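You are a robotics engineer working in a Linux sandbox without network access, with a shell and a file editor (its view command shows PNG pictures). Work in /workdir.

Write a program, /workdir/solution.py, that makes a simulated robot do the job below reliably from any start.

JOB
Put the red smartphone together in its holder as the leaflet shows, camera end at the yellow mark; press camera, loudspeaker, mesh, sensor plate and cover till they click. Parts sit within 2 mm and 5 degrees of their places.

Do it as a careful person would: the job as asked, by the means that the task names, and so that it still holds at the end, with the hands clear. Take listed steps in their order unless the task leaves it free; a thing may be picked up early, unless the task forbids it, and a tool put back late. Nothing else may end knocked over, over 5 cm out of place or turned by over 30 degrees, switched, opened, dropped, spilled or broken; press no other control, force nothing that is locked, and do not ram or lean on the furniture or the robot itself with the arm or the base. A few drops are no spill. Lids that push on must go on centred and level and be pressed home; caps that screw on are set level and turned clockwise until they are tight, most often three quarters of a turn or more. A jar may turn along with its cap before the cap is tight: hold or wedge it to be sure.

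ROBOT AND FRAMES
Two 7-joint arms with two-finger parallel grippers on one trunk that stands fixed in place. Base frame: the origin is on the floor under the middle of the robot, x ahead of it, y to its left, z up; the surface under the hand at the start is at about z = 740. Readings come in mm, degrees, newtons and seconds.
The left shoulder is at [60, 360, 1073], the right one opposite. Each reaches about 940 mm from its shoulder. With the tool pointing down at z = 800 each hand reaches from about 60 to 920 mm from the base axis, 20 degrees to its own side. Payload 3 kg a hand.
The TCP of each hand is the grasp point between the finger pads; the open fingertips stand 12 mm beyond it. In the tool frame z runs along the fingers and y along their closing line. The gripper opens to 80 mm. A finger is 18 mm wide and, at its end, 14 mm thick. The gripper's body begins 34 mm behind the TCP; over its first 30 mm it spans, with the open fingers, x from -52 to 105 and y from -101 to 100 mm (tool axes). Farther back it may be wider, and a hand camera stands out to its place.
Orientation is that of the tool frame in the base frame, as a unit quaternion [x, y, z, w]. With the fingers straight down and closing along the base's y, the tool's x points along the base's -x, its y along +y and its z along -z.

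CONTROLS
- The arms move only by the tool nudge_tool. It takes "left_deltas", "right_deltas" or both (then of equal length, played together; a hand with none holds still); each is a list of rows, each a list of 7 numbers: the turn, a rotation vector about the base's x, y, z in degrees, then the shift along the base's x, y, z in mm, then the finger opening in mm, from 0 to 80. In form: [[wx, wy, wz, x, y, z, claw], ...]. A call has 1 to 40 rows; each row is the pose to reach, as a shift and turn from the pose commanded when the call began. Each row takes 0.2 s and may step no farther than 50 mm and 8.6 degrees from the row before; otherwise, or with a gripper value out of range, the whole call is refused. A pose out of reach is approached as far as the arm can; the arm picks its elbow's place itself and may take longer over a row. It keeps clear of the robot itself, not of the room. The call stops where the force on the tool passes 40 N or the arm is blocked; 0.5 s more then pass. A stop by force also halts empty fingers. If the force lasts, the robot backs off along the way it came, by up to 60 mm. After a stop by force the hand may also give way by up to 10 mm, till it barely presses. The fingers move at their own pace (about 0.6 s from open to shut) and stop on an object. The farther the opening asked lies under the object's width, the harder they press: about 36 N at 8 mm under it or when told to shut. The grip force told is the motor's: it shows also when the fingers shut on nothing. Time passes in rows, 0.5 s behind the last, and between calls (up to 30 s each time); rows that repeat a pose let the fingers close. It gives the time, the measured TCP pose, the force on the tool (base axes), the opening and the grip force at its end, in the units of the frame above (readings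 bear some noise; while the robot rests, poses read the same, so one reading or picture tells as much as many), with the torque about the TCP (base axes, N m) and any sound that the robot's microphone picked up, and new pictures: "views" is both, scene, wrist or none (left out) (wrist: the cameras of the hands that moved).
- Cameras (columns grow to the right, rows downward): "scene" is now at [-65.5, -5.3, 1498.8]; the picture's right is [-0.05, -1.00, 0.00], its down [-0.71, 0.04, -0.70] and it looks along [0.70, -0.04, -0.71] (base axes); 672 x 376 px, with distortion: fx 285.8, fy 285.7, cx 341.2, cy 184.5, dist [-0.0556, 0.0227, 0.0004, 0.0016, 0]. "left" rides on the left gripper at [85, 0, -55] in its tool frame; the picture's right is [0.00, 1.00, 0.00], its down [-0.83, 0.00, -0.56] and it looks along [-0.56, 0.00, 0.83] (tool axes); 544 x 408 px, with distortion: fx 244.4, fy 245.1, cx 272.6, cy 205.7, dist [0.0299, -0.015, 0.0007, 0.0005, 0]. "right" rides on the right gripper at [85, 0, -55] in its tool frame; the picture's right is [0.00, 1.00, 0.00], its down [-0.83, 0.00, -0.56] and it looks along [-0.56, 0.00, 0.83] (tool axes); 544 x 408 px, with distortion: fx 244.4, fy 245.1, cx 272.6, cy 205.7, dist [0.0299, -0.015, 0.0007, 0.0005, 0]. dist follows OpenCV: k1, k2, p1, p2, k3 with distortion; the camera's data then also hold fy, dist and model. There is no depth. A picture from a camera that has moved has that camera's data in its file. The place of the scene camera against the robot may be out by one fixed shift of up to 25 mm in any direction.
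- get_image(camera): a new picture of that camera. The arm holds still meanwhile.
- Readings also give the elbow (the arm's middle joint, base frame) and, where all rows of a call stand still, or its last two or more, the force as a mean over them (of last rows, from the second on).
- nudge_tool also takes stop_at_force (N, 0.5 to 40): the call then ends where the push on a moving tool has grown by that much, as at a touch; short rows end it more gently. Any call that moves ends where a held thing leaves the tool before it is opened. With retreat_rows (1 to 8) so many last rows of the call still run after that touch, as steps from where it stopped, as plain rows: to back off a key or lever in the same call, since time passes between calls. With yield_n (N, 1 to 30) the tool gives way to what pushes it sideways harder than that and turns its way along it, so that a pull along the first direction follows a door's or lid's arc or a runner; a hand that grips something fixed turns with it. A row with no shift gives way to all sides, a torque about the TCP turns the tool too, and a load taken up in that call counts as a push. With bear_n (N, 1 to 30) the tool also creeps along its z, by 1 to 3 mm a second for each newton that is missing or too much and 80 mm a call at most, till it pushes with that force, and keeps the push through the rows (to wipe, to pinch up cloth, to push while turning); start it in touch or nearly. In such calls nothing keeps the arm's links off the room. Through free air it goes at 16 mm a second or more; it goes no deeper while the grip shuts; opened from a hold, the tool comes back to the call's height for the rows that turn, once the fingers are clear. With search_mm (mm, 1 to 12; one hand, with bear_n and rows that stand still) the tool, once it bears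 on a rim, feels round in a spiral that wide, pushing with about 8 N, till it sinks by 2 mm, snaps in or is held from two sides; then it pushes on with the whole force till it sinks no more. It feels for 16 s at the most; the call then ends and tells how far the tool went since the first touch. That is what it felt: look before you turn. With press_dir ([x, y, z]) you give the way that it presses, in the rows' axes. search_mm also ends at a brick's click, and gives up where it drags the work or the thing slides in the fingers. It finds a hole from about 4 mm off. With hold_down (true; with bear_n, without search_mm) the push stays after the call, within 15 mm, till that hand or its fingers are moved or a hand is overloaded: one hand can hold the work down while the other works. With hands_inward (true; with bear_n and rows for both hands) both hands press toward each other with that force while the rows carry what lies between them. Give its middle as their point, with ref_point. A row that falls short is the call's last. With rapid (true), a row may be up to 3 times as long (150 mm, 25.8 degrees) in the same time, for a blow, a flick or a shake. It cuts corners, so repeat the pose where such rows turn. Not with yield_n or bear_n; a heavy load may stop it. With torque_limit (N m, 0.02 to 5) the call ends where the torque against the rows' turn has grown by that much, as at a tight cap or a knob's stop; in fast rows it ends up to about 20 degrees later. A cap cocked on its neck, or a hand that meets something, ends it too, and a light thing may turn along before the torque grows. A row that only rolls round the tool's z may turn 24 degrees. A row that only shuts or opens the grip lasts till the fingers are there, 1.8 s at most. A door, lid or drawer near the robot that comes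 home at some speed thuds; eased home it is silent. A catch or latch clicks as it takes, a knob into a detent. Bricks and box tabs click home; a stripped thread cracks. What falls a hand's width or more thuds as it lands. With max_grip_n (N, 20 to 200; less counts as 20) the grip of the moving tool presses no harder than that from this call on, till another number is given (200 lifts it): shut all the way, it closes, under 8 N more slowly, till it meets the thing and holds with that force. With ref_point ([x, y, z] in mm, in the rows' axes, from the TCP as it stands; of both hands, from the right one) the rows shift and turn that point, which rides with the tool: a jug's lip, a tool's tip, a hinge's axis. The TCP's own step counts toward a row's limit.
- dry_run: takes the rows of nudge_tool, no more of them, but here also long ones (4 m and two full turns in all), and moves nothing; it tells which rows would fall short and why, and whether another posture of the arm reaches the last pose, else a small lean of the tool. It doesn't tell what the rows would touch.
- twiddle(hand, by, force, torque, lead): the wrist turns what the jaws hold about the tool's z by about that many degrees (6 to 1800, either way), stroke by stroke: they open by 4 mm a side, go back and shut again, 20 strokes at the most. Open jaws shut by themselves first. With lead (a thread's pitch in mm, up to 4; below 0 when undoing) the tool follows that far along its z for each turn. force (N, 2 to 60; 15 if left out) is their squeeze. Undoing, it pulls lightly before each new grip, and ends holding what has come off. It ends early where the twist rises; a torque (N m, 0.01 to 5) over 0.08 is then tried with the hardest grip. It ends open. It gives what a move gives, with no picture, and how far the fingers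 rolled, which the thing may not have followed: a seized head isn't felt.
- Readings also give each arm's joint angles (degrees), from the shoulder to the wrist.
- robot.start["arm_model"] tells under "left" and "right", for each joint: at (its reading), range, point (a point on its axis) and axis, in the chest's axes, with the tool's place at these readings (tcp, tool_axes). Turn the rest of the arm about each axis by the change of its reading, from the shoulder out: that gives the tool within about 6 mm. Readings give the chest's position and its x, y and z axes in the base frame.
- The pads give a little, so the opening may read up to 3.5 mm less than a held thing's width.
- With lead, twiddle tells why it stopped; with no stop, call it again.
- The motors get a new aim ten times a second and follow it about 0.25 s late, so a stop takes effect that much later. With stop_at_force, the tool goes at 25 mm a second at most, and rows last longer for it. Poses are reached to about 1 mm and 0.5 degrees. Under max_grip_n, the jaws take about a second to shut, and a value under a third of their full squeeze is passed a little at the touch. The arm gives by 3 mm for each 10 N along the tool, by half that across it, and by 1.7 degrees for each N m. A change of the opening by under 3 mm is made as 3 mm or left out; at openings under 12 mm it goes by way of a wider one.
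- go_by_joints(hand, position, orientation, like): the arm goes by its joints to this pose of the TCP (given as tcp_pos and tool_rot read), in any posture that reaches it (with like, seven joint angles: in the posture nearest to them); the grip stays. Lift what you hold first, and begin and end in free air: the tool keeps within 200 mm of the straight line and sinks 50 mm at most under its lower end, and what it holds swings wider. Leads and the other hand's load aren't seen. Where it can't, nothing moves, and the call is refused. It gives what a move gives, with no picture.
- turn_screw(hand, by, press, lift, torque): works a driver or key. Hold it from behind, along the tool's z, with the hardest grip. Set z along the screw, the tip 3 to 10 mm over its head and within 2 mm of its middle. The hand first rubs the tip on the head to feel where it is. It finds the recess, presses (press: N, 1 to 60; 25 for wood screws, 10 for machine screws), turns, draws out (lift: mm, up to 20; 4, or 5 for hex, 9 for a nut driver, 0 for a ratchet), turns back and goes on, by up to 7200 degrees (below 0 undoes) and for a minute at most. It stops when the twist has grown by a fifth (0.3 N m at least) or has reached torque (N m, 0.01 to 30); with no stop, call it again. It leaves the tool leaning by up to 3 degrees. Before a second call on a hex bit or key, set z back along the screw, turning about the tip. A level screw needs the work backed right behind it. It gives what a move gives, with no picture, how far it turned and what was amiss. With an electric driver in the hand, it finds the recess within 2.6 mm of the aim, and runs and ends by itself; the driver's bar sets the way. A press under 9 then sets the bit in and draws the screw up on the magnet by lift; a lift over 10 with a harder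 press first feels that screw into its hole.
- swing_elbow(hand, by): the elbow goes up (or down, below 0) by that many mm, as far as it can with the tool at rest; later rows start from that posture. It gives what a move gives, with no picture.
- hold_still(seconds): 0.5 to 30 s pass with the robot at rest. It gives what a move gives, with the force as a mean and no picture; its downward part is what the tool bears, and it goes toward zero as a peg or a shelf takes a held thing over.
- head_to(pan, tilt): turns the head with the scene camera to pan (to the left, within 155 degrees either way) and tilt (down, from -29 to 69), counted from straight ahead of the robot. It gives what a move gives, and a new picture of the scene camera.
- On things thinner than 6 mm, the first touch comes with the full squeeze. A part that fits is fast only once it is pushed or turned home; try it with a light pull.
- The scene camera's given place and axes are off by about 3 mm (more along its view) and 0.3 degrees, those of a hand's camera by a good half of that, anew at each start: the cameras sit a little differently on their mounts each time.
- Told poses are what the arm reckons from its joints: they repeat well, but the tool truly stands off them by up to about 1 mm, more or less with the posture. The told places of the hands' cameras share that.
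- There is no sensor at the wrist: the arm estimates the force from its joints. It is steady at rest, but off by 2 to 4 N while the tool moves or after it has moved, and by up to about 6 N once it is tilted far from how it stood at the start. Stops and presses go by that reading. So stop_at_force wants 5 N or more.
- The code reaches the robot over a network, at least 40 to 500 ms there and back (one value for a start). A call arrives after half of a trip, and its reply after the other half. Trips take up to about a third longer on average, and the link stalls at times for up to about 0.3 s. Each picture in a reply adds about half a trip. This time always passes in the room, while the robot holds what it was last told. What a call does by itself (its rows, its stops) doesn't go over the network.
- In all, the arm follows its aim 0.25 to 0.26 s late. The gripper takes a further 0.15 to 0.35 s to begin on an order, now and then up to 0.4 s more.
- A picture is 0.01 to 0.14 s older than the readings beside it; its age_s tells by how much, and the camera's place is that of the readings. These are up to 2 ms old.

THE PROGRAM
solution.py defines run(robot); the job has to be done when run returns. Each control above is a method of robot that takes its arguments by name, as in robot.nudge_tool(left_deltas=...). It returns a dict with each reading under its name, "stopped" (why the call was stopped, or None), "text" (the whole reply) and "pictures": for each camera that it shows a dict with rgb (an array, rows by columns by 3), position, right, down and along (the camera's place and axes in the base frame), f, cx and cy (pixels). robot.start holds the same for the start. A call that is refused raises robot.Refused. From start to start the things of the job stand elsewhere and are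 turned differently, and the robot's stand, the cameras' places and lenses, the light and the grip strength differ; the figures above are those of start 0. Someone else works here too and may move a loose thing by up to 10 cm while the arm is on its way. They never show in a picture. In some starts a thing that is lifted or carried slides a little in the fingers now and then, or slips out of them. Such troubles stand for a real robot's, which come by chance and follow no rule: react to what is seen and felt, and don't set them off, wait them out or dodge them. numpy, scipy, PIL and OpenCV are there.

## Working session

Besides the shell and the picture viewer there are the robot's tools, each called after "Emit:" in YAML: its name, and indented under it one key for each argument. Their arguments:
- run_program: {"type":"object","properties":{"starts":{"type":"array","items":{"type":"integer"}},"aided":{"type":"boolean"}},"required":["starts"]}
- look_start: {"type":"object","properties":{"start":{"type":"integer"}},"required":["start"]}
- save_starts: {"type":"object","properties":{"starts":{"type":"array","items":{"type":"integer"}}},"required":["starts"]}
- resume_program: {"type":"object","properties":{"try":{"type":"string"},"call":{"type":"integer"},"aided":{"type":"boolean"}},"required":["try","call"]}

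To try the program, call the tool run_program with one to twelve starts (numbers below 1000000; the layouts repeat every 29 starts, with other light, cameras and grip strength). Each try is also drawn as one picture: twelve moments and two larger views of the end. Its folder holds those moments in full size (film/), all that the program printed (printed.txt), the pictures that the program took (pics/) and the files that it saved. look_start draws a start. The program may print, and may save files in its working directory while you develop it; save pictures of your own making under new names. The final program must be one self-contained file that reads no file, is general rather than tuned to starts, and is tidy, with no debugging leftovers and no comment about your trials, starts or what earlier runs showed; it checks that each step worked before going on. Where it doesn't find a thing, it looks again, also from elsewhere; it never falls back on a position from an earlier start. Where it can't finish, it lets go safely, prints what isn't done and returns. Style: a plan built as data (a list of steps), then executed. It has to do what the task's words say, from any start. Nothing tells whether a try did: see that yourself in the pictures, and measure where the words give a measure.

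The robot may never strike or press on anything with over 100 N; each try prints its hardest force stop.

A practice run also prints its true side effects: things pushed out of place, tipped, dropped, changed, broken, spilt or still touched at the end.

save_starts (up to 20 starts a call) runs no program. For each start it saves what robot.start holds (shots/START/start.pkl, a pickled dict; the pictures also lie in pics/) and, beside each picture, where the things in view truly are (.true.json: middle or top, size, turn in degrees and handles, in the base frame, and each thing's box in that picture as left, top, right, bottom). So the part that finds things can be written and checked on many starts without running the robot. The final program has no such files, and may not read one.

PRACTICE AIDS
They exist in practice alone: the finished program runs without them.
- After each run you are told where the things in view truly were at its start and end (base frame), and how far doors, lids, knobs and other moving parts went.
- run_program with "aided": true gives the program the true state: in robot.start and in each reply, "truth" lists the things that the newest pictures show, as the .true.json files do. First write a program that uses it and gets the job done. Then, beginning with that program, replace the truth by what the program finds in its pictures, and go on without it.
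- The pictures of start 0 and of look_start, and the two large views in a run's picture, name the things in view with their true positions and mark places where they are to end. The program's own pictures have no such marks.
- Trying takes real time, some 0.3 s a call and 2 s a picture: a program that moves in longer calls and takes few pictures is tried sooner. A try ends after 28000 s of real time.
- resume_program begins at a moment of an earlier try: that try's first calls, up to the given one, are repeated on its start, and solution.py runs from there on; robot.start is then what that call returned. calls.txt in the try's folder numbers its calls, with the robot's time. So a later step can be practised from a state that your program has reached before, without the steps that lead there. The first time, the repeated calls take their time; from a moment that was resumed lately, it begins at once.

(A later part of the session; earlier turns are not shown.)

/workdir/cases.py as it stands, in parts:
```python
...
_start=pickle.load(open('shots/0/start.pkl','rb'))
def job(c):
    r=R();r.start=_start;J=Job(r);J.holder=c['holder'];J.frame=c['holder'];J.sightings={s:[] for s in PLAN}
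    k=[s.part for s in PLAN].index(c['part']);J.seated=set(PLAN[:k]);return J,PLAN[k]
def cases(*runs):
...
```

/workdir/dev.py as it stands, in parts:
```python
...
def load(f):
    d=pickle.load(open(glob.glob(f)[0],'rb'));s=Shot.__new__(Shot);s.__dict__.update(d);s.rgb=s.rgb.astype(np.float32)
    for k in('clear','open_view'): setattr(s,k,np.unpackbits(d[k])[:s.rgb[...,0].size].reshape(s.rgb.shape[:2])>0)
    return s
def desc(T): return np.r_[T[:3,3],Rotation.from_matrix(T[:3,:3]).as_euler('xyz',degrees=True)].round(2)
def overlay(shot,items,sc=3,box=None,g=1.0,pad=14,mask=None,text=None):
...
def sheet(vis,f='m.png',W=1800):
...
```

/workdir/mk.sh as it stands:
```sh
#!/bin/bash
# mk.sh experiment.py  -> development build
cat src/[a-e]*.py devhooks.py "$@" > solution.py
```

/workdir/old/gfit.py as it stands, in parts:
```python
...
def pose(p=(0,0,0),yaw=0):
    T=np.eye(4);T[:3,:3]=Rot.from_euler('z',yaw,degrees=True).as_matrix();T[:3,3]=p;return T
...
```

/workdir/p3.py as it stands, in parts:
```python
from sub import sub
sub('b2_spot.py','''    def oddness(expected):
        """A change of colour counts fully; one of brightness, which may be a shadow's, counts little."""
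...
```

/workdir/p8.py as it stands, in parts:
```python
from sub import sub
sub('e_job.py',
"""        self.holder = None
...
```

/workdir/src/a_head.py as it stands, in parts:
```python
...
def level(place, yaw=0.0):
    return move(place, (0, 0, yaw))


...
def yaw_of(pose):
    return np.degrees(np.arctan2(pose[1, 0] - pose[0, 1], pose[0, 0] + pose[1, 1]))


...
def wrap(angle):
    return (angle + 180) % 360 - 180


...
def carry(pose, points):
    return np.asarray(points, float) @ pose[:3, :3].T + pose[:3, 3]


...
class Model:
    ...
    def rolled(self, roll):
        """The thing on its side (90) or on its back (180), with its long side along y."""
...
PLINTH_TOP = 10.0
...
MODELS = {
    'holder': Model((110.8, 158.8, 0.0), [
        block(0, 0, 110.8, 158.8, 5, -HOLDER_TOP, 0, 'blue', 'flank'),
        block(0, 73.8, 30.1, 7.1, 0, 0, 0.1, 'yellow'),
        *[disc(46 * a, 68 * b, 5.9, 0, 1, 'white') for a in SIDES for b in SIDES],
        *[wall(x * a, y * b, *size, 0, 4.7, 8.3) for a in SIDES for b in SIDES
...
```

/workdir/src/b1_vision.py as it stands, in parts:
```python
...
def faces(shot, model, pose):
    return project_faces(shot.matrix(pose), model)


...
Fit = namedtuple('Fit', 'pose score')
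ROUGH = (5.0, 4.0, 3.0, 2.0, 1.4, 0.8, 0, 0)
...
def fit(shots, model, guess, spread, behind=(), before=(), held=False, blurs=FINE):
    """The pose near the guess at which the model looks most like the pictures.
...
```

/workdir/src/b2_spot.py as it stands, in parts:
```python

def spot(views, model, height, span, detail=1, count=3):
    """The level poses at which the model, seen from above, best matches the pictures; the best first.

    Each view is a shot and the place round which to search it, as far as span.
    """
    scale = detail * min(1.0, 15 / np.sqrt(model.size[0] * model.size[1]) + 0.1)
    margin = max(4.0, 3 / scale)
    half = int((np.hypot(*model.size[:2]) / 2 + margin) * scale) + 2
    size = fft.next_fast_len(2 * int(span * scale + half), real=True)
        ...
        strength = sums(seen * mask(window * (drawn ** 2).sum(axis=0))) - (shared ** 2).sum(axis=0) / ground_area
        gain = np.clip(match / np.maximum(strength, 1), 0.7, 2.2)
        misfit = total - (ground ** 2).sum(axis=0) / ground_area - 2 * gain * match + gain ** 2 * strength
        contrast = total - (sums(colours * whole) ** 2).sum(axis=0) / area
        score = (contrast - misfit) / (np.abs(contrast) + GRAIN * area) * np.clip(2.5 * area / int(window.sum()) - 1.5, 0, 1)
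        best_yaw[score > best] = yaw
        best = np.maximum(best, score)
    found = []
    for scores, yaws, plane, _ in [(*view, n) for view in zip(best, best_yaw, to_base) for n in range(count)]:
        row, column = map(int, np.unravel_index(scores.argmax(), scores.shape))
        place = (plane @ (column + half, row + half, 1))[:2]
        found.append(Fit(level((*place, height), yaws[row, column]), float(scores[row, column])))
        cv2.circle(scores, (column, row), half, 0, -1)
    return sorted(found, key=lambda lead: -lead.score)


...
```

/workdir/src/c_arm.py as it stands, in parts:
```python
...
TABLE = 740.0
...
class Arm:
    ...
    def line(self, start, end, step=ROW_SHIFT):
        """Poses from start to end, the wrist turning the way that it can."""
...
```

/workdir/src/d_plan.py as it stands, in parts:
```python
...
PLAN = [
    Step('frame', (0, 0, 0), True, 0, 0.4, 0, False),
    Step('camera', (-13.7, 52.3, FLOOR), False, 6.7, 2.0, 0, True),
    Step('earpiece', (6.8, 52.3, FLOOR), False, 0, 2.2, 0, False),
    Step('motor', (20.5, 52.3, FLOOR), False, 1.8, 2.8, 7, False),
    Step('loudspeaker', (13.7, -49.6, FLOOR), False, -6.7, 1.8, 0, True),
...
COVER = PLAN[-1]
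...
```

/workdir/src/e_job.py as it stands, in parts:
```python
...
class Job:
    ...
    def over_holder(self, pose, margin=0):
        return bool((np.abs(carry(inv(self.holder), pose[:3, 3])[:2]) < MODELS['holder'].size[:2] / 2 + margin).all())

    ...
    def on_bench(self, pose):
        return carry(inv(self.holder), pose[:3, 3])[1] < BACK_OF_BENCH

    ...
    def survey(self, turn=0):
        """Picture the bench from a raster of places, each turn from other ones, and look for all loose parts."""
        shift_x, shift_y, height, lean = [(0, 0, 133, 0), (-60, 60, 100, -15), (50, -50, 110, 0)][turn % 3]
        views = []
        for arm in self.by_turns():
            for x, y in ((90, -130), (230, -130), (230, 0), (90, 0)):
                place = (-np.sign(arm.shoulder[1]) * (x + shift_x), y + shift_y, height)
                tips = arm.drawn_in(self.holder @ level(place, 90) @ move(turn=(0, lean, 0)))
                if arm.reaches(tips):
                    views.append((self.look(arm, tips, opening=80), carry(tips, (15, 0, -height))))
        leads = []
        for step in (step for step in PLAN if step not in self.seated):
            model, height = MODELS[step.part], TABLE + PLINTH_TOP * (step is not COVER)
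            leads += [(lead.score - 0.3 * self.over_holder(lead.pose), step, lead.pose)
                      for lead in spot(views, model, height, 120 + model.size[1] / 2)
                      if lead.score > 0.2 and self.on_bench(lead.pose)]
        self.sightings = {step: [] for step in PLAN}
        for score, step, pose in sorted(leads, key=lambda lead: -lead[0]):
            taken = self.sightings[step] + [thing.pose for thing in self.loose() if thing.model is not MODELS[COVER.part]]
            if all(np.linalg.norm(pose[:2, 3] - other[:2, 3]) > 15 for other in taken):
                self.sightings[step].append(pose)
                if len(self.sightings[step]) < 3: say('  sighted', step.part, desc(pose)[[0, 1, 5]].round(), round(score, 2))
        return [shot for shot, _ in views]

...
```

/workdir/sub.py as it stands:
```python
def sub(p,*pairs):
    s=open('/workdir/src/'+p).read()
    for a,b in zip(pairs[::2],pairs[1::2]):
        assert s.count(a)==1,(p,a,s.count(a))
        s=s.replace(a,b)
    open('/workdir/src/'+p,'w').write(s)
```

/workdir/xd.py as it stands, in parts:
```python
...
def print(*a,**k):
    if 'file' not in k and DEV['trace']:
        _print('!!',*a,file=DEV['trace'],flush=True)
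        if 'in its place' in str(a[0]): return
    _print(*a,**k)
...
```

```bash
cd /workdir && cat > t26.py <<'EOF'
from dev import *
import re
vis=[]
for run,mid,yaw in(('029_start48',(844,-224,750),-79),('029_start43',(851,-222,750),-84)):
    fs=sorted(glob.glob(f'runs/{run}/s*_start.pkl'))[-8:]
    for f in fs:
        s=load(f);c=carry(s.tips,(15,0,-133))
        if np.abs(c[:2]-mid[:2]).max()<140:
            L=spot([(s,c)],MODELS['main board'],750,131)
            print(f,s.tips[:3,3],[(desc(l.pose)[[0,1,5]],round(l.score,2)) for l in L])
            print('   near',[(desc(l.pose)[[0,1,5]],round(l.score,2)) for l in spot([(s,np.array(mid))],MODELS['main board'],750,10,count=1)])
            vis.append(overlay(s,[(MODELS['main board'],level(mid,yaw))],sc=1,box=(0,0,544,408),mask=s.clear))
sheet(vis,W=1100)
EOF
python t26.py
```

```text
runs/029_start48/s008_start.pkl [ 746.58 -260.85  882.9 ] [(array([ 837.88, -224.71,  -90.  ]), 0.41), (array([ 795.14, -174.85, -100.  ]), 0.13), (array([ 789.8 , -263.88,  100.  ]), 0.12)]
   near [(array([ 838.66, -225.78,  -90.  ]), 0.41)]
runs/029_start48/s009_start.pkl [ 746.4  -120.38  883.7 ] [(array([ 839.75, -225.17,  -80.  ]), 0.38), (array([820.16,  -4.37, 180.  ]), 0.37), (array([820.16, -59.57, 180.  ]), 0.34)]
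   near [(array([ 840.44, -224.  ,  -80.  ]), 0.37)]
runs/029_start43/s008_start.pkl [ 746.48 -260.    883.4 ] [(array([ 846.68, -222.58,  -90.  ]), 0.38), (array([ 793.26, -235.04, -100.  ]), 0.15), (array([ 807.51, -169.16, -100.  ]), 0.05)]
   near [(array([ 845.66, -222.  ,  -90.  ]), 0.39)]
runs/029_start43/s009_start.pkl [ 747.  -119.2  883.3] [(array([818.98,  -1.65, 180.  ]), 0.36), (array([820.76, -58.63, 180.  ]), 0.33), (array([ 847.47, -220.67,  -90.  ]), 0.33)]
   near [(array([ 847.44, -222.  ,  -90.  ]), 0.32)]
```

View /workdir/m.png

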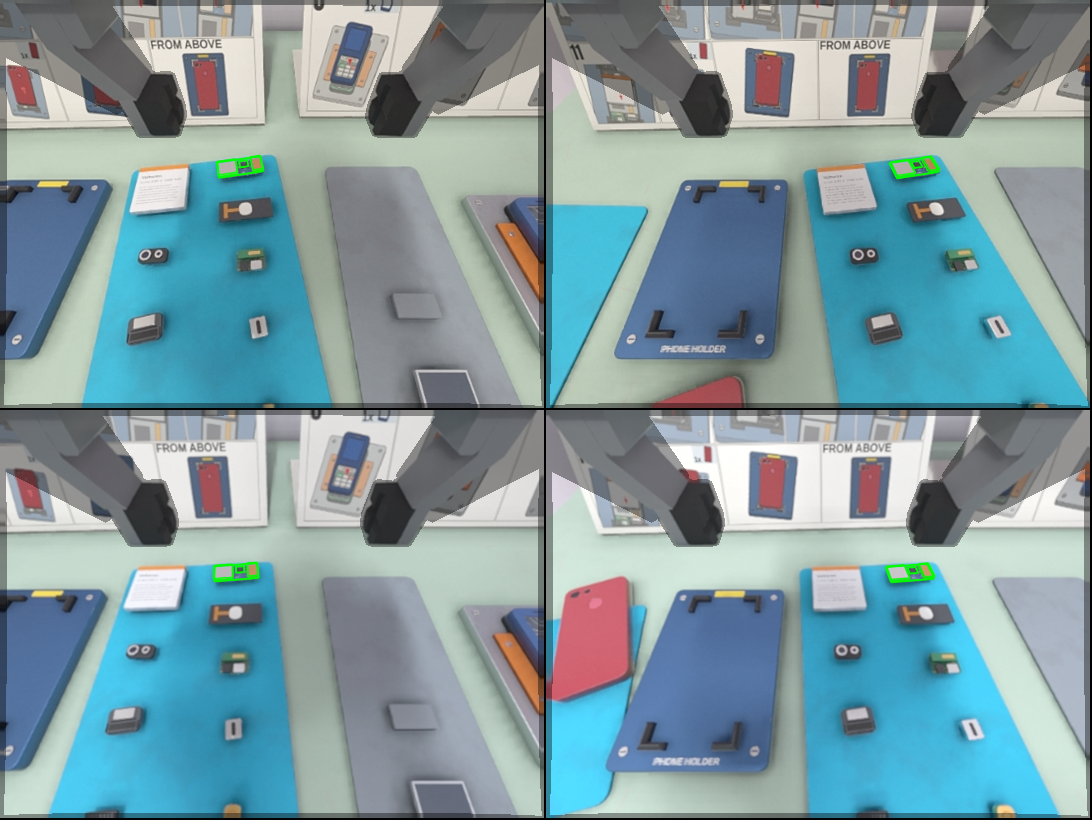

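```bash
cd /workdir && cat > t27.py <<'EOF'
from cases import *
import time
runs=sorted(glob.glob('runs/027*')+glob.glob('runs/029*'))[int(sys.argv[1])::2]
for run in runs:
    C=cases(run.split('/')[1]);truth={}
    for l in open(run+'/trace.txt'):
        if '=====' in l: part=l.split('===== ')[1].split(' real')[0]
        if (m:=re.search(r'\[s(\d+)\] \((.*)\)',l)): truth.setdefault(part,eval(m.group(2)))
    J,_=job(C[0])
    S=[load(f) for f in sorted(glob.glob(f'{run}/s*_start.pkl'))[5:]]
    views=[(s,carry(s.tips,(15,0,-133))) for s in S];line=[];t0=time.time()
    for step in PLAN:
        model,height=MODELS[step.part],TABLE+PLINTH_TOP*(step is not COVER)
        L=[l for l in spot(views,model,height,120+model.size[1]/2) if l.score>0.2 and J.on_bench(l.pose)]
        L=sorted([Fit(l.pose,l.score-0.3*J.over_holder(l.pose)) for l in L],key=lambda l:-l.score)
        U=[]
        for l in L:
            if all(np.linalg.norm(l.pose[:2,3]-u.pose[:2,3])>15 for u in U): U.append(l)
        R=[]
        for l in U[:5]:
            shot=min(views,key=lambda v:np.linalg.norm(v[1][:2]-l.pose[:2,3]-(60,0)))[0]
            f=fit([shot],model,l.pose,[3,3,0,0,0,8],blurs=(3,2,1.4,0.8,0.4))
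            R.append((np.linalg.norm(l.pose[:2,3]-truth[step.part][0][:2])<15,l.score,f.score))
        T=[r for r in R if r[0]] or [(1,0,0)];F=[r for r in R if not r[0]] or [(0,0,0)]
        line.append(f"{T[0][1]*100:.0f}/{max(r[1] for r in F)*100:.0f} {T[0][2]*100:.0f}/{max(r[2] for r in F)*100:.0f}")
    print(run[-2:],len(S),*line,f'{time.time()-t0:.0f}s',sep='|',flush=True)
EOF
python t27.py 0 & python t27.py 1; wait
```

```text
31|8|53/0 83/0|79/33 93/4|84/60 92/53|91/63 93/77|87/62 94/33|67/62 80/42|78/43 91/18|50/46 62/26|77/0 88/0|72/38 82/14|66/0 82/0|9s
34|8|47/23 85/-15|71/33 92/13|75/63 77/54|90/58 92/81|87/67 95/31|74/48 81/38|74/41 84/17|67/47 75/7|89/0 94/0|61/39 80/36|66/23 77/-20|10s
40|8|69/25 89/4|69/28 92/2|77/61 92/54|90/65 93/80|85/64 93/36|62/64 82/39|77/40 90/19|57/45 69/14|87/0 91/0|68/35 84/-20|70/0 76/0|9s
41|8|52/22 84/2|71/39 89/13|81/62 92/52|92/71 93/79|85/65 94/29|72/53 83/41|80/42 89/6|54/46 71/14|87/0 92/0|70/38 79/17|65/40 83/28|10s
44|8|72/25 86/-11|66/30 91/1|83/60 94/50|87/66 92/79|81/63 90/38|68/60 80/34|80/43 91/20|49/44 59/10|79/0 89/0|64/40 78/-63|80/23 80/-20|10s
49|8|56/24 85/-2|63/34 92/19|86/60 95/55|83/64 85/75|86/62 92/35|74/61 83/39|82/43 92/25|45/44 56/13|77/0 87/0|65/39 83/-9|58/41 78/34|10s
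51|8|55/0 84/0|62/38 83/2|82/60 87/46|85/73 89/72|84/62 90/32|73/63 83/35|82/45 88/23|53/47 53/11|74/0 84/0|57/35 79/21|55/0 78/0|10s
57|8|61/27 84/4|75/29 92/17|84/61 94/52|93/66 94/78|87/63 95/35|55/59 76/41|85/44 91/32|53/42 65/8|76/0 86/0|69/37 81/5|64/31 73/-18|10s
37|8|58/21 86/-79|70/34 91/22|76/63 86/58|90/62 92/79|85/65 94/31|58/67 79/40|76/41 90/25|61/46 66/5|86/0 91/0|61/38 80/18|72/0 83/0|9s
32|8|59/21 85/-4|59/31 94/10|89/61 95/55|89/62 94/82|87/65 92/23|78/42 82/36|76/46 82/28|85/46 87/24|82/0 93/0|81/38 89/-73|57/24 88/-23|10s
42|8|61/25 85/-3|69/30 90/14|81/61 88/57|94/65 93/79|87/66 93/31|75/43 81/26|83/40 88/6|69/44 81/13|84/0 92/0|72/40 82/49|60/26 81/-11|10s
39|8|54/0 79/0|65/33 92/11|80/61 56/53|90/62 93/80|86/66 93/29|70/63 84/42|80/41 85/28|63/46 78/9|88/0 94/0|80/35 84/19|53/24 76/-28|10s
48|8|69/28 89/6|64/40 90/-1|89/60 94/51|89/66 91/75|85/61 93/32|67/59 82/42|81/42 90/27|0/45 0/14|76/0 88/0|66/38 77/-57|69/26 91/-17|10s
43|8|56/21 83/-62|65/33 91/16|78/57 93/55|82/54 88/76|84/62 92/37|59/50 0/33|82/43 91/23|0/48 0/13|75/0 86/0|67/37 78/1|61/20 73/-36|10s
54|8|59/0 86/0|69/33 89/11|90/62 93/51|91/67 90/82|85/65 95/26|77/63 85/58|78/47 84/52|77/45 79/39|83/0 92/0|78/38 80/10|58/22 49/-36|10s
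50|8|58/24 85/-17|70/31 89/14|80/63 91/58|94/64 94/81|74/67 96/31|74/54 84/31|80/41 87/22|70/44 78/7|87/0 93/0|73/37 78/-35|65/0 67/0|10s
```

```bash
cd /workdir && cat > p9.py <<'EOF'
from sub import sub
sub('b2_spot.py',
"""def spot(views,""","""Lead = namedtuple('Lead', 'pose score shot')


def spot(views,""",
"""    for scores, yaws, plane, _ in [(*view, n) for view in zip(best, best_yaw, to_base) for n in range(count)]:
""","""    for ((shot, _), scores, yaws, plane), _ in product(zip(views, best, best_yaw, to_base), range(count)):
""",
"""        found.append(Fit(level((*place, height), yaws[row, column]), float(scores[row, column])))
""","""        found.append(Lead(level((*place, height), yaws[row, column]), float(scores[row, column]), shot))
""")
sub('e_job.py',
"""            leads += [(lead.score - 0.3 * self.over_holder(lead.pose), step, lead.pose)
                      for lead in spot(views, model, height, 120 + model.size[1] / 2)
                      if lead.score > 0.2 and self.on_bench(lead.pose)]
""",
"""            spotted = spot(views, model, height, 120 + model.size[1] / 2)
            for pose, score, shot in spotted:
                if score > max(0.2, 0.6 * spotted[0].score) and self.on_bench(pose):
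                    pose, score = fit([shot], model, pose, [3, 3, 0, 0, 0, 8], blurs=ROUGH[2:-1])
                    leads += [(score - 0.3 * self.over_holder(pose), step, pose)] * int(score > 0.2)
""")
EOF
python p9.py; cat > t28.py <<'EOF'
from cases import *
import time
runs=sorted(glob.glob('runs/027*')+glob.glob('runs/029*'))[int(sys.argv[1])::2]
for run in runs:
    C=cases(run.split('/')[1]);truth={}
    for l in open(run+'/trace.txt'):
        if '=====' in l: part=l.split('===== ')[1].split(' real')[0]
        if (m:=re.search(r'\[s(\d+)\] \((.*)\)',l)): truth.setdefault(part,eval(m.group(2)))
    J,_=job(C[0]);J.seated=set()
    S=[load(f) for f in sorted(glob.glob(f'{run}/s*_start.pkl'))[5:]]
    it=iter(S);J.look=lambda *a,**k:next(it);J.arm=J.arms[1];t0=time.time();J.survey()
    print(run[-2:],[(lambda p:f'{np.linalg.norm(p[:2,3]-truth[s.part][0][:2]):.0f}/{wrap(yaw_of(p)-truth[s.part][1]):.0f}')(J.sightings[s][0]) for s in PLAN],f'{time.time()-t0:.0f}s',flush=True)
EOF
python t28.py 0 & python t28.py 1; wait
```

```text
34 ['0/0', '0/1', '1/-179', '1/-179', '0/1', '1/-179', '0/-0', '1/1', '0/0', '1/1', '0/-0'] 10s
31 ['1/-0', '1/0', '1/180', '1/179', '1/1', '0/-179', '0/0', '1/0', '1/0', '1/1', '1/1'] 10s
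41 ['1/0', '1/0', '0/180', '1/-179', '0/0', '0/-179', '1/-0', '0/-1', '1/0', '0/0', '1/1'] 10s
40 ['1/-0', '0/0', '1/180', '1/180', '0/-0', '1/180', '1/-1', '1/0', '1/-0', '1/-0', '1/-0'] 10s
49 ['1/0', '3/0', '2/179', '2/178', '2/-0', '2/179', '2/-1', '3/2', '3/-1', '3/-0', '2/0'] 9s
44 ['0/0', '1/0', '0/180', '1/-180', '1/-0', '1/-178', '1/-1', '2/-1', '1/-1', '1/0', '2/-0'] 10s
57 ['0/0', '1/-0', '1/-180', '1/-180', '2/0', '1/178', '0/-0', '2/-0', '2/-1', '1/0', '1/-1'] 10s
51 ['1/-0', '1/-0', '0/-180', '0/178', '1/0', '0/179', '0/-1', '2/1', '2/-1', '1/-0', '0/0'] 10s
37 ['0/-0', '0/-0', '1/180', '1/-179', '0/-1', '1/178', '1/-1', '1/-0', '0/-1', '1/-0', '1/-0'] 10s
32 ['0/0', '1/-1', '1/179', '1/180', '1/-1', '1/180', '1/-1', '2/-1', '1/-1', '1/-1', '1/-0'] 10s
42 ['1/-0', '1/-1', '1/179', '0/179', '1/-0', '1/178', '0/-0', '0/-1', '1/-1', '2/-0', '1/0'] 10s
39 ['1/-1', '0/0', '1/-179', '1/-180', '1/-0', '1/-179', '0/-0', '0/-0', '1/1', '1/0', '1/179'] 10s
48 ['0/-0', '1/-0', '1/-180', '1/179', '2/-0', '2/-179', '2/-1', '3/-0', '2/-1', '1/-0', '1/1'] 9s
43 ['1/-0', '1/1', '2/180', '2/179', '1/0', '2/-178', '1/-0', '2/0', '2/-0', '1/0', '4/0'] 10s
54 ['1/0', '0/0', '1/-180', '1/-179', '0/-1', '1/-179', '1/-0', '1/-1', '1/-0', '0/-0', '1/0'] 10s
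50 ['1/-0', '1/0', '1/-180', '1/-180', '1/0', '1/-179', '0/0', '1/0', '0/-0', '1/0', '0/-1'] 11s
```

```bash
cd /workdir && ./mk.sh xd.py xf.py
```

```text
(no output)
```

Emit:
run_program:
  starts: [77,72,64,67]
  aided: true

```text
start 77: the program ran to its end; ended at 893 s after 302 calls; force stops 0; side effects: none; picture: runs/030_start77/film.png
truly, at the start (base frame, mm): compact phone frame middle [719.0, 191.0, 752.0], turned -89.0 degrees; earpiece middle [687.0, -248.0, 752.0], turned -78.0 degrees; vibration motor middle [638.0, -256.0, 752.0], turned -84.0 degrees; charging port board middle [739.0, -240.0, 752.0], turned -84.0 degrees; small main board middle [844.0, -224.0, 752.0], turned -79.0 degrees; compact battery middle [815.0, -146.0, 753.0], turned -83.0 degrees; twin camera middle [742.0, -157.0, 753.0], turned -85.0 degrees; loudspeaker middle [687.0, -165.0, 752.0], turned -78.0 degrees; slotted speaker mesh middle [632.0, -174.0, 751.0], turned -81.0 degrees; fingerprint sensor plate middle [790.0, -232.0, 750.0], turned -83.0 degrees; compact back cover middle [614.0, -13.0, 745.0], turned 17.0 degrees; parts mat middle [718.0, 147.0, 745.0], turned -91.0 degrees; new small screen middle [640.0, -370.0, 752.0], turned -90.0 degrees; parts mat middle [728.0, -370.0, 745.0], turned -90.0 degrees; parts mat middle [733.0, -201.0, 745.0], turned -81.0 degrees; keypad middle [712.0, -505.0, 762.0], turned -90.0 degrees
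truly, at the end (base frame, mm): compact phone frame middle [748.0, -30.0, 754.0], turned -90.0 degrees; earpiece middle [800.0, -37.0, 758.0], turned -90.0 degrees; vibration motor middle [800.0, -51.0, 758.0], turned -91.0 degrees; charging port board middle [698.0, -17.0, 757.0], turned -90.0 degrees; small main board middle [779.0, -31.0, 757.0], turned -90.0 degrees; compact battery middle [737.0, -31.0, 758.0], turned -90.0 degrees; twin camera middle [800.0, -17.0, 759.0], turned -89.0 degrees; loudspeaker middle [698.0, -44.0, 758.0], turned -90.0 degrees; fingerprint sensor plate middle [779.0, -31.0, 760.0], turned -90.0 degrees; compact back cover middle [748.0, -30.0, 759.0], turned -90.0 degrees; new small screen middle [640.0, -370.0, 752.0], turned -90.0 degrees; keypad middle [712.0, -505.0, 762.0], turned -90.0 degrees; parts mat middle [728.0, -370.0, 745.0], turned -90.0 degrees; front cover middle [738.0, -505.0, 760.0], turned -90.0 degrees; cracked small screen middle [764.0, -505.0, 760.0], turned -90.0 degrees; red scrap tray middle [738.0, -635.0, 751.0], turned -90.0 degrees
camera: the right arm stopped in row 0: the held thing left the tool; trying again
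motor: the right arm stopped in row 0: the held thing left the tool; trying again
mesh: the right arm stopped in row 0: the held thing left the tool; trying again
port board: the right arm stopped in row 0: the held thing left the tool; trying again
main board: the right arm stopped in row 0: the held thing left the tool; trying again
sensor plate: the right arm stopped in row 0: the held thing left the tool; trying again
battery: the right arm stopped in row 0: the held thing left the tool; trying again
cover: the right arm stopped in row 0: the held thing left the tool; trying again
calls 302 real 649

start 72: the program ran to its end; ended at 1183 s after 412 calls; force stops 0; side effects: none; picture: runs/030_start72/film.png
truly, at the start (base frame, mm): compact phone frame middle [704.0, 170.0, 752.0], turned -75.0 degrees; earpiece middle [694.0, -233.0, 752.0], turned -83.0 degrees; vibration motor middle [644.0, -237.0, 752.0], turned -89.0 degrees; charging port board middle [745.0, -230.0, 752.0], turned -89.0 degrees; small main board middle [851.0, -222.0, 752.0], turned -84.0 degrees; compact battery middle [829.0, -142.0, 753.0], turned -88.0 degrees; twin camera middle [756.0, -147.0, 753.0], turned -90.0 degrees; loudspeaker middle [700.0, -151.0, 752.0], turned -83.0 degrees; slotted speaker mesh middle [644.0, -154.0, 751.0], turned -86.0 degrees; fingerprint sensor plate middle [797.0, -226.0, 750.0], turned -88.0 degrees; compact back cover middle [781.0, 89.0, 748.0], turned -66.0 degrees; new small screen middle [640.0, -370.0, 752.0], turned -90.0 degrees; parts mat middle [714.0, 127.0, 745.0], turned -77.0 degrees; parts mat middle [728.0, -370.0, 745.0], turned -90.0 degrees; parts mat middle [743.0, -190.0, 745.0], turned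 -86.0 degrees; keypad middle [712.0, -505.0, 762.0], turned -90.0 degrees
truly, at the end (base frame, mm): compact phone frame middle [748.0, -30.0, 754.0], turned -90.0 degrees; compact back cover middle [748.0, -30.0, 759.0], turned -90.0 degrees; new small screen middle [640.0, -370.0, 752.0], turned -90.0 degrees; keypad middle [712.0, -505.0, 762.0], turned -90.0 degrees; parts mat middle [728.0, -370.0, 745.0], turned -90.0 degrees; front cover middle [738.0, -505.0, 760.0], turned -90.0 degrees; cracked small screen middle [764.0, -505.0, 760.0], turned -90.0 degrees; red scrap tray middle [738.0, -635.0, 751.0], turned -90.0 degrees; parts mat middle [743.0, -190.0, 745.0], turned -86.0 degrees; parts mat middle [714.0, 127.0, 745.0], turned -77.0 degrees
frame: the left arm stopped in row 0: the held thing left the tool; trying again
motor: the right arm stopped in row 0: the held thing left the tool; trying again
loudspeaker: the right arm stopped in row 0: the held thing left the tool; trying again
main board: the right arm stopped in row 0: the held thing left the tool; trying again
sensor plate: the right arm stopped in row 0: the held thing left the tool; trying again
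battery: the right arm stopped in row 0: the held thing left the tool; trying again
cover: the left arm stopped in row 0: the held thing left the tool; trying again
calls 412 real 955

start 64: the program ran to its end; ended at 955 s after 355 calls; force stops 0; side effects: none; picture: runs/030_start64/film.png
truly, at the start (base frame, mm): compact phone frame middle [733.0, 167.0, 752.0], turned -87.0 degrees; earpiece middle [691.0, -241.0, 752.0], turned -87.0 degrees; vibration motor middle [641.0, -241.0, 752.0], turned -93.0 degrees; charging port board middle [743.0, -241.0, 752.0], turned -93.0 degrees; small main board middle [849.0, -241.0, 752.0], turned -88.0 degrees; compact battery middle [833.0, -159.0, 753.0], turned -92.0 degrees; twin camera middle [759.0, -159.0, 753.0], turned -94.0 degrees; loudspeaker middle [703.0, -159.0, 752.0], turned -87.0 degrees; slotted speaker mesh middle [647.0, -159.0, 751.0], turned -90.0 degrees; fingerprint sensor plate middle [795.0, -241.0, 750.0], turned -92.0 degrees; compact back cover middle [586.0, 29.0, 745.0], turned 160.0 degrees; new small screen middle [640.0, -370.0, 752.0], turned -90.0 degrees; keypad middle [712.0, -505.0, 762.0], turned -90.0 degrees; parts mat middle [728.0, -370.0, 745.0], turned -90.0 degrees; front cover middle [738.0, -505.0, 760.0], turned -90.0 degrees; screen clip middle [764.0, -505.0, 761.0], turned -90.0 degrees
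truly, at the end (base frame, mm): compact phone frame middle [748.0, -30.0, 754.0], turned -90.0 degrees; earpiece middle [800.0, -37.0, 758.0], turned -90.0 degrees; vibration motor middle [800.0, -51.0, 758.0], turned -87.0 degrees; charging port board middle [698.0, -17.0, 757.0], turned -89.0 degrees; small main board middle [780.0, -31.0, 757.0], turned -90.0 degrees; compact battery middle [737.0, -30.0, 758.0], turned -90.0 degrees; twin camera middle [800.0, -17.0, 759.0], turned -88.0 degrees; loudspeaker middle [698.0, -44.0, 758.0], turned -90.0 degrees; slotted speaker mesh middle [694.0, -44.0, 761.0], turned -90.0 degrees; fingerprint sensor plate middle [780.0, -31.0, 760.0], turned -90.0 degrees; compact back cover middle [748.0, -30.0, 759.0], turned -90.0 degrees; new small screen middle [640.0, -370.0, 752.0], turned -90.0 degrees; keypad middle [712.0, -505.0, 762.0], turned -90.0 degrees; parts mat middle [728.0, -370.0, 745.0], turned -90.0 degrees; front cover middle [738.0, -505.0, 760.0], turned -90.0 degrees; cracked small screen middle [764.0, -505.0, 760.0], turned -90.0 degrees
frame: the left arm stopped in row 0: the held thing left the tool; trying again
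frame: the left arm stopped in row 3 (left hand): the held thing left the tool; trying again
frame: the left arm stopped in row 8 (left hand): the held thing left the tool; trying again
camera: the right arm stopped in row 0: the held thing left the tool; trying again
motor: the right arm stopped in row 0: the held thing left the tool; trying again
mesh: the right arm stopped in row 0: the held thing left the tool; trying again
main board: the right arm stopped in row 0: the held thing left the tool; trying again
battery: the right arm stopped in row 0: the held thing left the tool; trying again
cover: the right arm stopped in row 0: the held thing left the tool; trying again
calls 355 real 729

start 67: the program ran to its end; ended at 1134 s after 414 calls; force stops 0; side effects: none; picture: runs/030_start67/film.png
truly, at the start (base frame, mm): compact phone frame middle [645.0, 177.0, 752.0], turned -77.0 degrees; earpiece middle [682.0, -240.0, 752.0], turned -78.0 degrees; vibration motor middle [632.0, -248.0, 752.0], turned -84.0 degrees; charging port board middle [733.0, -232.0, 752.0], turned -84.0 degrees; small main board middle [838.0, -214.0, 752.0], turned -79.0 degrees; compact battery middle [808.0, -136.0, 753.0], turned -83.0 degrees; twin camera middle [735.0, -148.0, 753.0], turned -85.0 degrees; loudspeaker middle [680.0, -157.0, 752.0], turned -78.0 degrees; slotted speaker mesh middle [625.0, -166.0, 751.0], turned -81.0 degrees; fingerprint sensor plate middle [784.0, -223.0, 750.0], turned -83.0 degrees; compact back cover middle [661.0, 88.0, 748.0], turned -82.0 degrees; new small screen middle [640.0, -370.0, 752.0], turned -90.0 degrees; parts mat middle [726.0, -192.0, 745.0], turned -81.0 degrees; parts mat middle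 [653.0, 134.0, 745.0], turned -79.0 degrees; parts mat middle [728.0, -370.0, 745.0], turned -90.0 degrees; keypad middle [712.0, -505.0, 762.0], turned -90.0 degrees
truly, at the end (base frame, mm): compact phone frame middle [748.0, -30.0, 754.0], turned -90.0 degrees; earpiece middle [626.0, -29.0, 746.0], turned 90.0 degrees; compact back cover middle [748.0, -30.0, 759.0], turned -90.0 degrees; new small screen middle [640.0, -370.0, 752.0], turned -90.0 degrees; keypad middle [712.0, -505.0, 762.0], turned -90.0 degrees; parts mat middle [728.0, -370.0, 745.0], turned -90.0 degrees; front cover middle [738.0, -505.0, 760.0], turned -90.0 degrees; cracked small screen middle [764.0, -505.0, 760.0], turned -90.0 degrees; red scrap tray middle [738.0, -635.0, 751.0], turned -90.0 degrees; parts mat middle [653.0, 134.0, 745.0], turned -79.0 degrees; parts mat middle [726.0, -192.0, 745.0], turned -81.0 degrees
frame: the left arm stopped in row 0: the held thing left the tool; trying again
earpiece: the right arm stopped in row 0: the held thing left the tool; trying again
FAILED the earpiece was not found [626.0, -29.0, 746.0] 90.0 90
motor: the right arm stopped in row 0: the held thing left the tool; trying again
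loudspeaker: the right arm stopped in row 0: the held thing left the tool; trying again
mesh: the right arm stopped in row 0: the held thing left the tool; trying again
port board: the right arm stopped in row 0: the held thing left the tool; trying again
main board: the right arm stopped in row 0: the held thing left the tool; trying again
sensor plate: the right arm stopped in row 0: the held thing left the tool; trying again
cover: the right arm stopped in row 0: the held thing left the tool; trying again
calls 414 real 905
```

```bash
cd /workdir && sed -n '/===== earpiece/,/===== motor/p' runs/030_start67/trace.txt | grep -v "phone\|turned\|sighted [^e]\|spot" | sed 's/  */ /g; s/\.0\([],]\)/\1/g; s/\. / /g; s/\.\]/]/g' | cut -c1-110 | grep -v "\[s0[3-9]\|\[s1" | head -90
```

```text
#67 ===== earpiece real 131
#67 lead [ 681.89 -239.91 750 0 0 102.84] 0
#68 above right 0 [ 681.6 -239.51 749.95 0.14 3.39 -77.54] 0.81
#69 both 0 [ 681.71 -239.79 750.2 -0.11 0.69 -77.48] 0.87 lift [0.07 0.01]
#72 at grip right [ -0 0 2.2 0 0 180 ] 0 27 6 [ 0.04 0.17 -0.1 -0.07 0.09 0.02]
#73 gap 12.0
#73 true-held [-0.13 0.1 0.1 ] tilt 0 exp 0.1
#73 held [-0 0.09 0.58 0 -0.68 0 ] 0.88
#75 DROP at [798.2, -36.2, 787.3]
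!! earpiece: the right arm stopped in row 0: the held thing left the tool; trying again
#78 lead [785.18 -62.07 754 0 0 -89.47] 0
#79 above right 90 [770.25 -91.67 739.92 -0.63 8.82 89.67] 0.73
#80 above right 90 [773.45 -87.83 749.15 -16.54 -21.93 90.93] 0.65
#81 both 90 [770.43 -87.54 740.53 -0.7 -11.52 90.01] 0.69 lift [0.5 0.08]
#81 drag [-9.34 -3.58 0 ]
#86 lead [761.09 -91.12 740.53 0 0 -90.06] 0
#87 above right 90 [770.84 -88.28 740.71 -2.66 -5.64 89.96] 0.43
#88 above right 90 [769.77 -89.8 741.53 -1.27 0.09 90.35] 0.69
#89 above right 90 [769.46 -86.89 736.29 3.17 -9.44 89.51] 0.58
#90 both 90 [770.16 -87.85 741.12 1.38 -9.37 89.35] 0.54 lift [0.41 0.15]
#94 at grip right [-3.6 0 12.26 -0 30 -0 ] 0 27 None [ 0 -0.32 -0.36 -0.25 0.16 0.23]
#95 gap 11.7
#96 aside [626.58 -30.4 741.08 0 0 89.97]
#102 lead [627.06 -29.31 739.72 0 0 89.5 ] 0
#103 above right 90 [627.45 -32.59 746.09 -5.97 8.64 86.74] 0.39
#104 both 90 [626.16 -30.91 740.09 0.27 7.57 88.15] 0.25 lift [0.33 0.03]
#113 change [625 -31 745] 4.68
#113 change [789 -16 757] 3.46
#113 change [674 202 745] 2.57
#113 change [767 -59 757] 1.99
#113 change [709 -16 757] 1.74
#113 change [595 181 745] 1.73
#113 change [770 3 757] 1.71
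#113 change [720 3 757] 1.63
#113 change [703 -60 757] 1.56
#113 change [730 -60 757] 1.43
#113 lead [625.21 -31.22 745 0 0 -90.03] 0
#115 above right 90 [627.66 -32.9 746.58 -8.64 7.58 84.75] 0.3
#115 lead [789.01 -15.57 757 0 0 -90.03] 0
#116 above right None None 0
#116 lead [674.34 201.63 745 0 0 -90.03] 0
#118 above left 90 [695.69 260.74 748.34 25.56 -6.22 14.53] 0.38
#119 above left 90 [719.69 296.53 753.2 6.99 -16.24 3.9 ] 0.41
#120 above left 90 [729.14 328 766.84 20.27 -0.13 11.98] 0.36
#121 both 90 [743.74 342.89 742.99 24.62 -10.42 10.62] -0.17 lift [0.45 2.62]
#121 lead [766.9 -58.91 757 0 0 -90.03] 0
#123 above right None None 0
#123 lead [708.92 -15.57 757 0 0 -90.03] 0
#124 above right 90 [677.31 -17.08 739.92 14.39 -20.36 -10.45] 0.32
#124 lead [595 180.66 745 0 0 -90.03] 0
#125 above right None None 0
#125 lead [800.28 -37.29 756.08 0 0 -90.03] 0
#126 above right None None 0
#135 change [627 -33 745] 6.53
#135 change [686 306 745] 6.37
#135 change [733 9 757] 6.22
#135 change [627 278 745] 5.84
#135 change [618 75 745] 5.63
#135 change [734 -62 757] 5.56
#135 change [795 308 745] 5.07
#135 change [615 101 745] 4.89
#135 change [688 77 745] 4.63
#135 change [753 11 757] 4.53
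#135 change [778 289 745] 4.0
#135 change [753 281 745] 3.07
#135 change [766 -59 757] 1.99
#135 lead [626.66 -32.83 745 0 0 -89.95] 0
#137 above right 90 [668.68 -19.15 745.3 14.24 20.82 11.76] 0.28
#137 lead [686.47 306.34 745 0 0 -89.95] 0
#139 above left 180 [692.19 294.29 742.39 -0.19 -5.65 8.73] 0.21
#139 lead [732.61 9.11 757 0 0 -89.95] 0
#141 above right 90 [709.46 64.21 763.12 4.5 -1.6 101.29] 0.25
#141 lead [627.41 277.89 745 0 0 -89.95] 0
#143 above left 180 [670.83 259.91 756.31 -1.02 -17.49 98.82] 0.12
#143 lead [618 74.86 745 0 0 -89.95] 0
#144 above left 90 [678.09 14.99 741.33 22.28 3.87 74.95] 0.46
#145 above left 90 [677.38 -46.21 741.61 4.22 -15.04 0.6 ] 0.07
#146 both 90 [676.52 15.88 742.62 23.88 4.45 75.14] 0.19 lift [0.19 2.58]
#146 lead [734.41 -62 757 0 0 -89.95] 0
#148 above right 90 [674.98 -15.65 738.81 14.66 -14.63 -12.7 ] 0.34
#149 above right 90 [676.39 -45.99 738.68 7.45 -7.64 0.71] 0.13
#150 both 90 [676.96 -19.71 742.23 4.3 -15.1 -3.43] 0.26 lift [0.65 0.46]
#150 lead [799.89 -37.42 756.28 0 0 -89.95] 0
#151 above right None None 0
#160 change [628 424 745] 12.32
#160 change [732 420 745] 10.17
#160 change [674 318 745] 10.0
#160 change [579 317 745] 8.6
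#160 change [669 273 745] 8.23
#160 change [686 79 745] 6.86
```

```bash
cd /workdir && sed -n '/===== earpiece/,/===== motor/p' runs/030_start67/trace.txt | grep "\[s0" | sed -n '5,14p'; sed -n '/#102 lead/,/#113/p' runs/030_start67/trace.txt | sed 's/  */ /g' | cut -c1-110| head -50; cat > t29.py <<'EOF'
from dev import *
m=MODELS['earpiece'].rolled(90);vis=[]
for n,p in((33,(770,-87.8,740)),(36,(770,-87.8,740)),(37,(770,-87.8,740)),(38,(626.4,-29.3,740)),(39,(626.4,-29.3,740))):
    s=load(f'runs/030_start67/s{n:03d}_*');A=np.vstack([q for _,q in faces(s,m,level(p,90))]);lo=(A.min(0)-18).astype(int);hi=(A.max(0)+18).astype(int)
    vis.append(overlay(s,[],sc=4,box=(*lo,*hi),text=str(n)));vis.append(overlay(s,[(m,level(p,90))],sc=4,box=(*lo,*hi)))
sheet(vis,W=1500)
EOF
python t29.py
```

```text
#80    [s034] ([770.0, -90.0, 746.0], -98.0, 90, [740.0, 751.0])
#81    [s035] ([770.0, -90.0, 746.0], -98.0, 90, [740.0, 751.0])
#87    [s036] ([770.0, -90.0, 746.0], -98.0, 90, [740.0, 751.0])
#88    [s037] ([770.0, -90.0, 746.0], -98.0, 90, [740.0, 751.0])
#89    [s038] ([770.0, -90.0, 746.0], -98.0, 90, [740.0, 751.0])
#90    [s039] ([770.0, -90.0, 746.0], -98.0, 90, [740.0, 751.0])
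#103    [s040] ([626.0, -29.0, 746.0], 90.0, 90, [740.0, 751.0])
#104    [s041] ([626.0, -29.0, 746.0], 90.0, 90, [740.0, 751.0])
#105    [s042] ([626.0, -29.0, 746.0], 90.0, 90, [740.0, 751.0])
#106    [s043] ([626.0, -29.0, 746.0], 90.0, 90, [740.0, 751.0])
#102 lead [627.06 -29.31 739.72 0. 0. 89.5 ] 0
#103 [s040] ([626.0, -29.0, 746.0], 90.0, 90, [740.0, 751.0])
#103 spot 90 [626.42 -31.19 739.63 1.04 -9.41 -92.58] 0.31
#103 spot 0 [599.28 -0.57 737.06 9.84 6.63 -3.05] -94.34
#103 spot 180 [601.74 -2.3 739.25 3.96 2.33 -0.46] -48.36
#103 spot 90 [627.45 -32.59 746.09 -5.97 8.64 86.74] 0.41
#103 spot 0 [ 681.1 -16.69 743.28 -15.93 -22.05 -165.38] -0.38
#103 spot 0 [565.75 32.22 741.38 -17.19 -18.53 -1.2 ] -90.05
#103 spot 180 [676.3 -45.43 737.6 2.17 18.06 1.52] 0.16
#103 spot 180 [657.87 -54.8 746.68 11.37 14.35 7.43] -4.57
#103 spot 90 [673.72 -46.57 737.13 -4.57 17.13 -3.56] 0.28
#103 spot 90 [668.84 -19.39 744.98 11.9 21.17 10.01] 0.3
#103 spot 0 [566.87 32.4 756.47 -12.53 -19.39 0.22] -79.53
#103 spot 0 [566.87 32.4 756.47 -12.53 -19.39 0.22] -79.53
#103 spot 180 [673.43 -49.98 775.11 8.47 -22.8 161.8 ] 0.08
#103 spot 180 [661.29 -45.29 770.5 12.71 -22.91 146.68] -0.03
#103 spot 90 [661.66 -45.62 756.92 4.53 28.31 4.68] 0.25
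#103 spot 90 [660.38 -22.52 759.1 21.02 26.14 20.07] 0.26
#103 above right 90 [627.45 -32.59 746.09 -5.97 8.64 86.74] 0.39
#104 [s041] ([626.0, -29.0, 746.0], 90.0, 90, [740.0, 751.0])
#104 both 90 [626.16 -30.91 740.09 0.27 7.57 88.15] 0.25 lift [0.33 0.03]
#105 [s042] ([626.0, -29.0, 746.0], 90.0, 90, [740.0, 751.0])
#106 [s043] ([626.0, -29.0, 746.0], 90.0, 90, [740.0, 751.0])
#107 [s044] ([626.0, -29.0, 746.0], 90.0, 90, [740.0, 751.0])
#108 [s045] ([626.0, -29.0, 746.0], 90.0, 90, [740.0, 751.0])
#110 [s046] ([626.0, -29.0, 746.0], 90.0, 90, [740.0, 751.0])
#111 [s047] ([626.0, -29.0, 746.0], 90.0, 90, [740.0, 751.0])
#112 [s048] ([626.0, -29.0, 746.0], 90.0, 90, [740.0, 751.0])
#113 [s049] ([626.0, -29.0, 746.0], 90.0, 90, [740.0, 751.0])Traceback (most recent call last):
  File "/workdir/t29.py", line 5, in <module>
    vis.append(overlay(s,[],sc=4,box=(*lo,*hi),text=str(n)));vis.append(overlay(s,[(m,level(p,90))],sc=4,box=(*lo,*hi)))
               ~~~~~~~^^^^^^^^^^^^^^^^^^^^^^^^^^^^^^^^^^^^^
  File "/workdir/dev.py", line 18, in overlay
    im=cv2.resize((255*np.clip(src[y0:y1,x0:x1]/255,0,1)**.7).astype(np.uint8),None,fx=sc,fy=sc,interpolation=cv2.INTER_CUBIC)
cv2.error: OpenCV(4.12.0) /io/opencv/modules/imgproc/src/resize.cpp:4208: error: (-215:Assertion failed) !ssize.empty() in function 'resize'
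```

View /workdir/m.png

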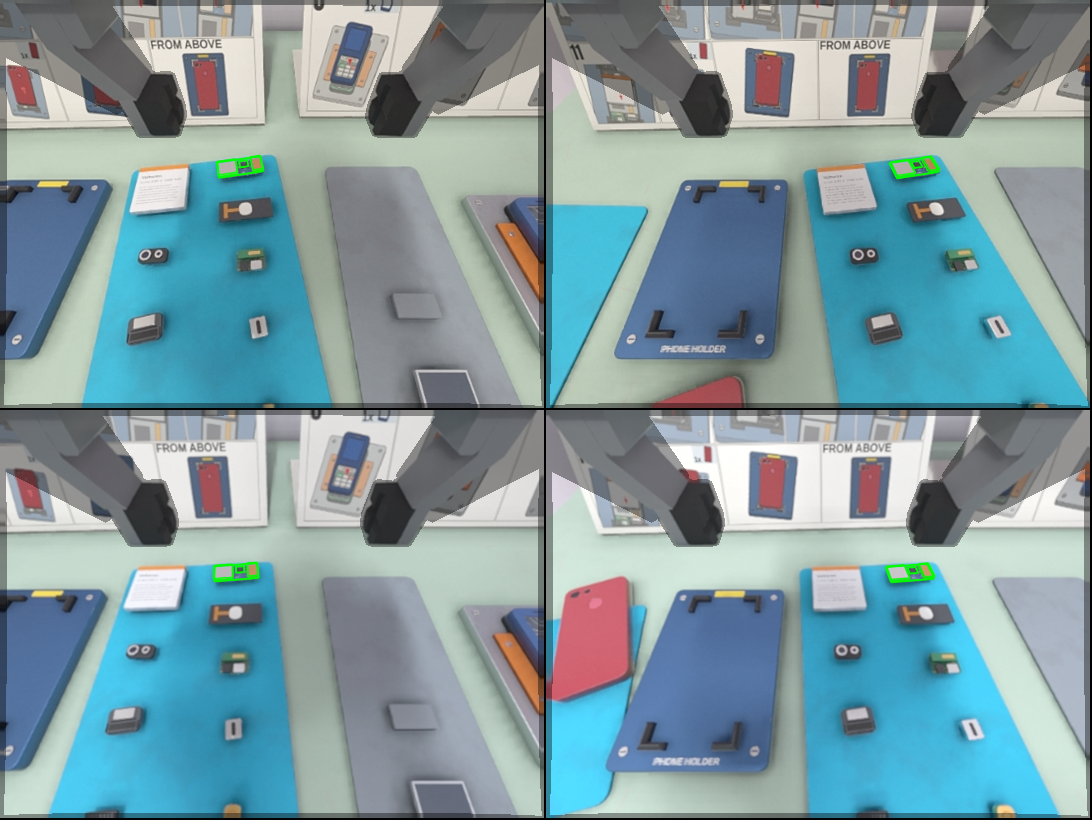

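```bash
cd /workdir && sed -i 's/((33,.*:$/((34,(770,-90,740)),(35,(770,-90,740)),(40,(626.4,-29.3,740)),(41,(626.4,-29.3,740))):/' t29.py && python t29.py
```

```text
(no output)
```

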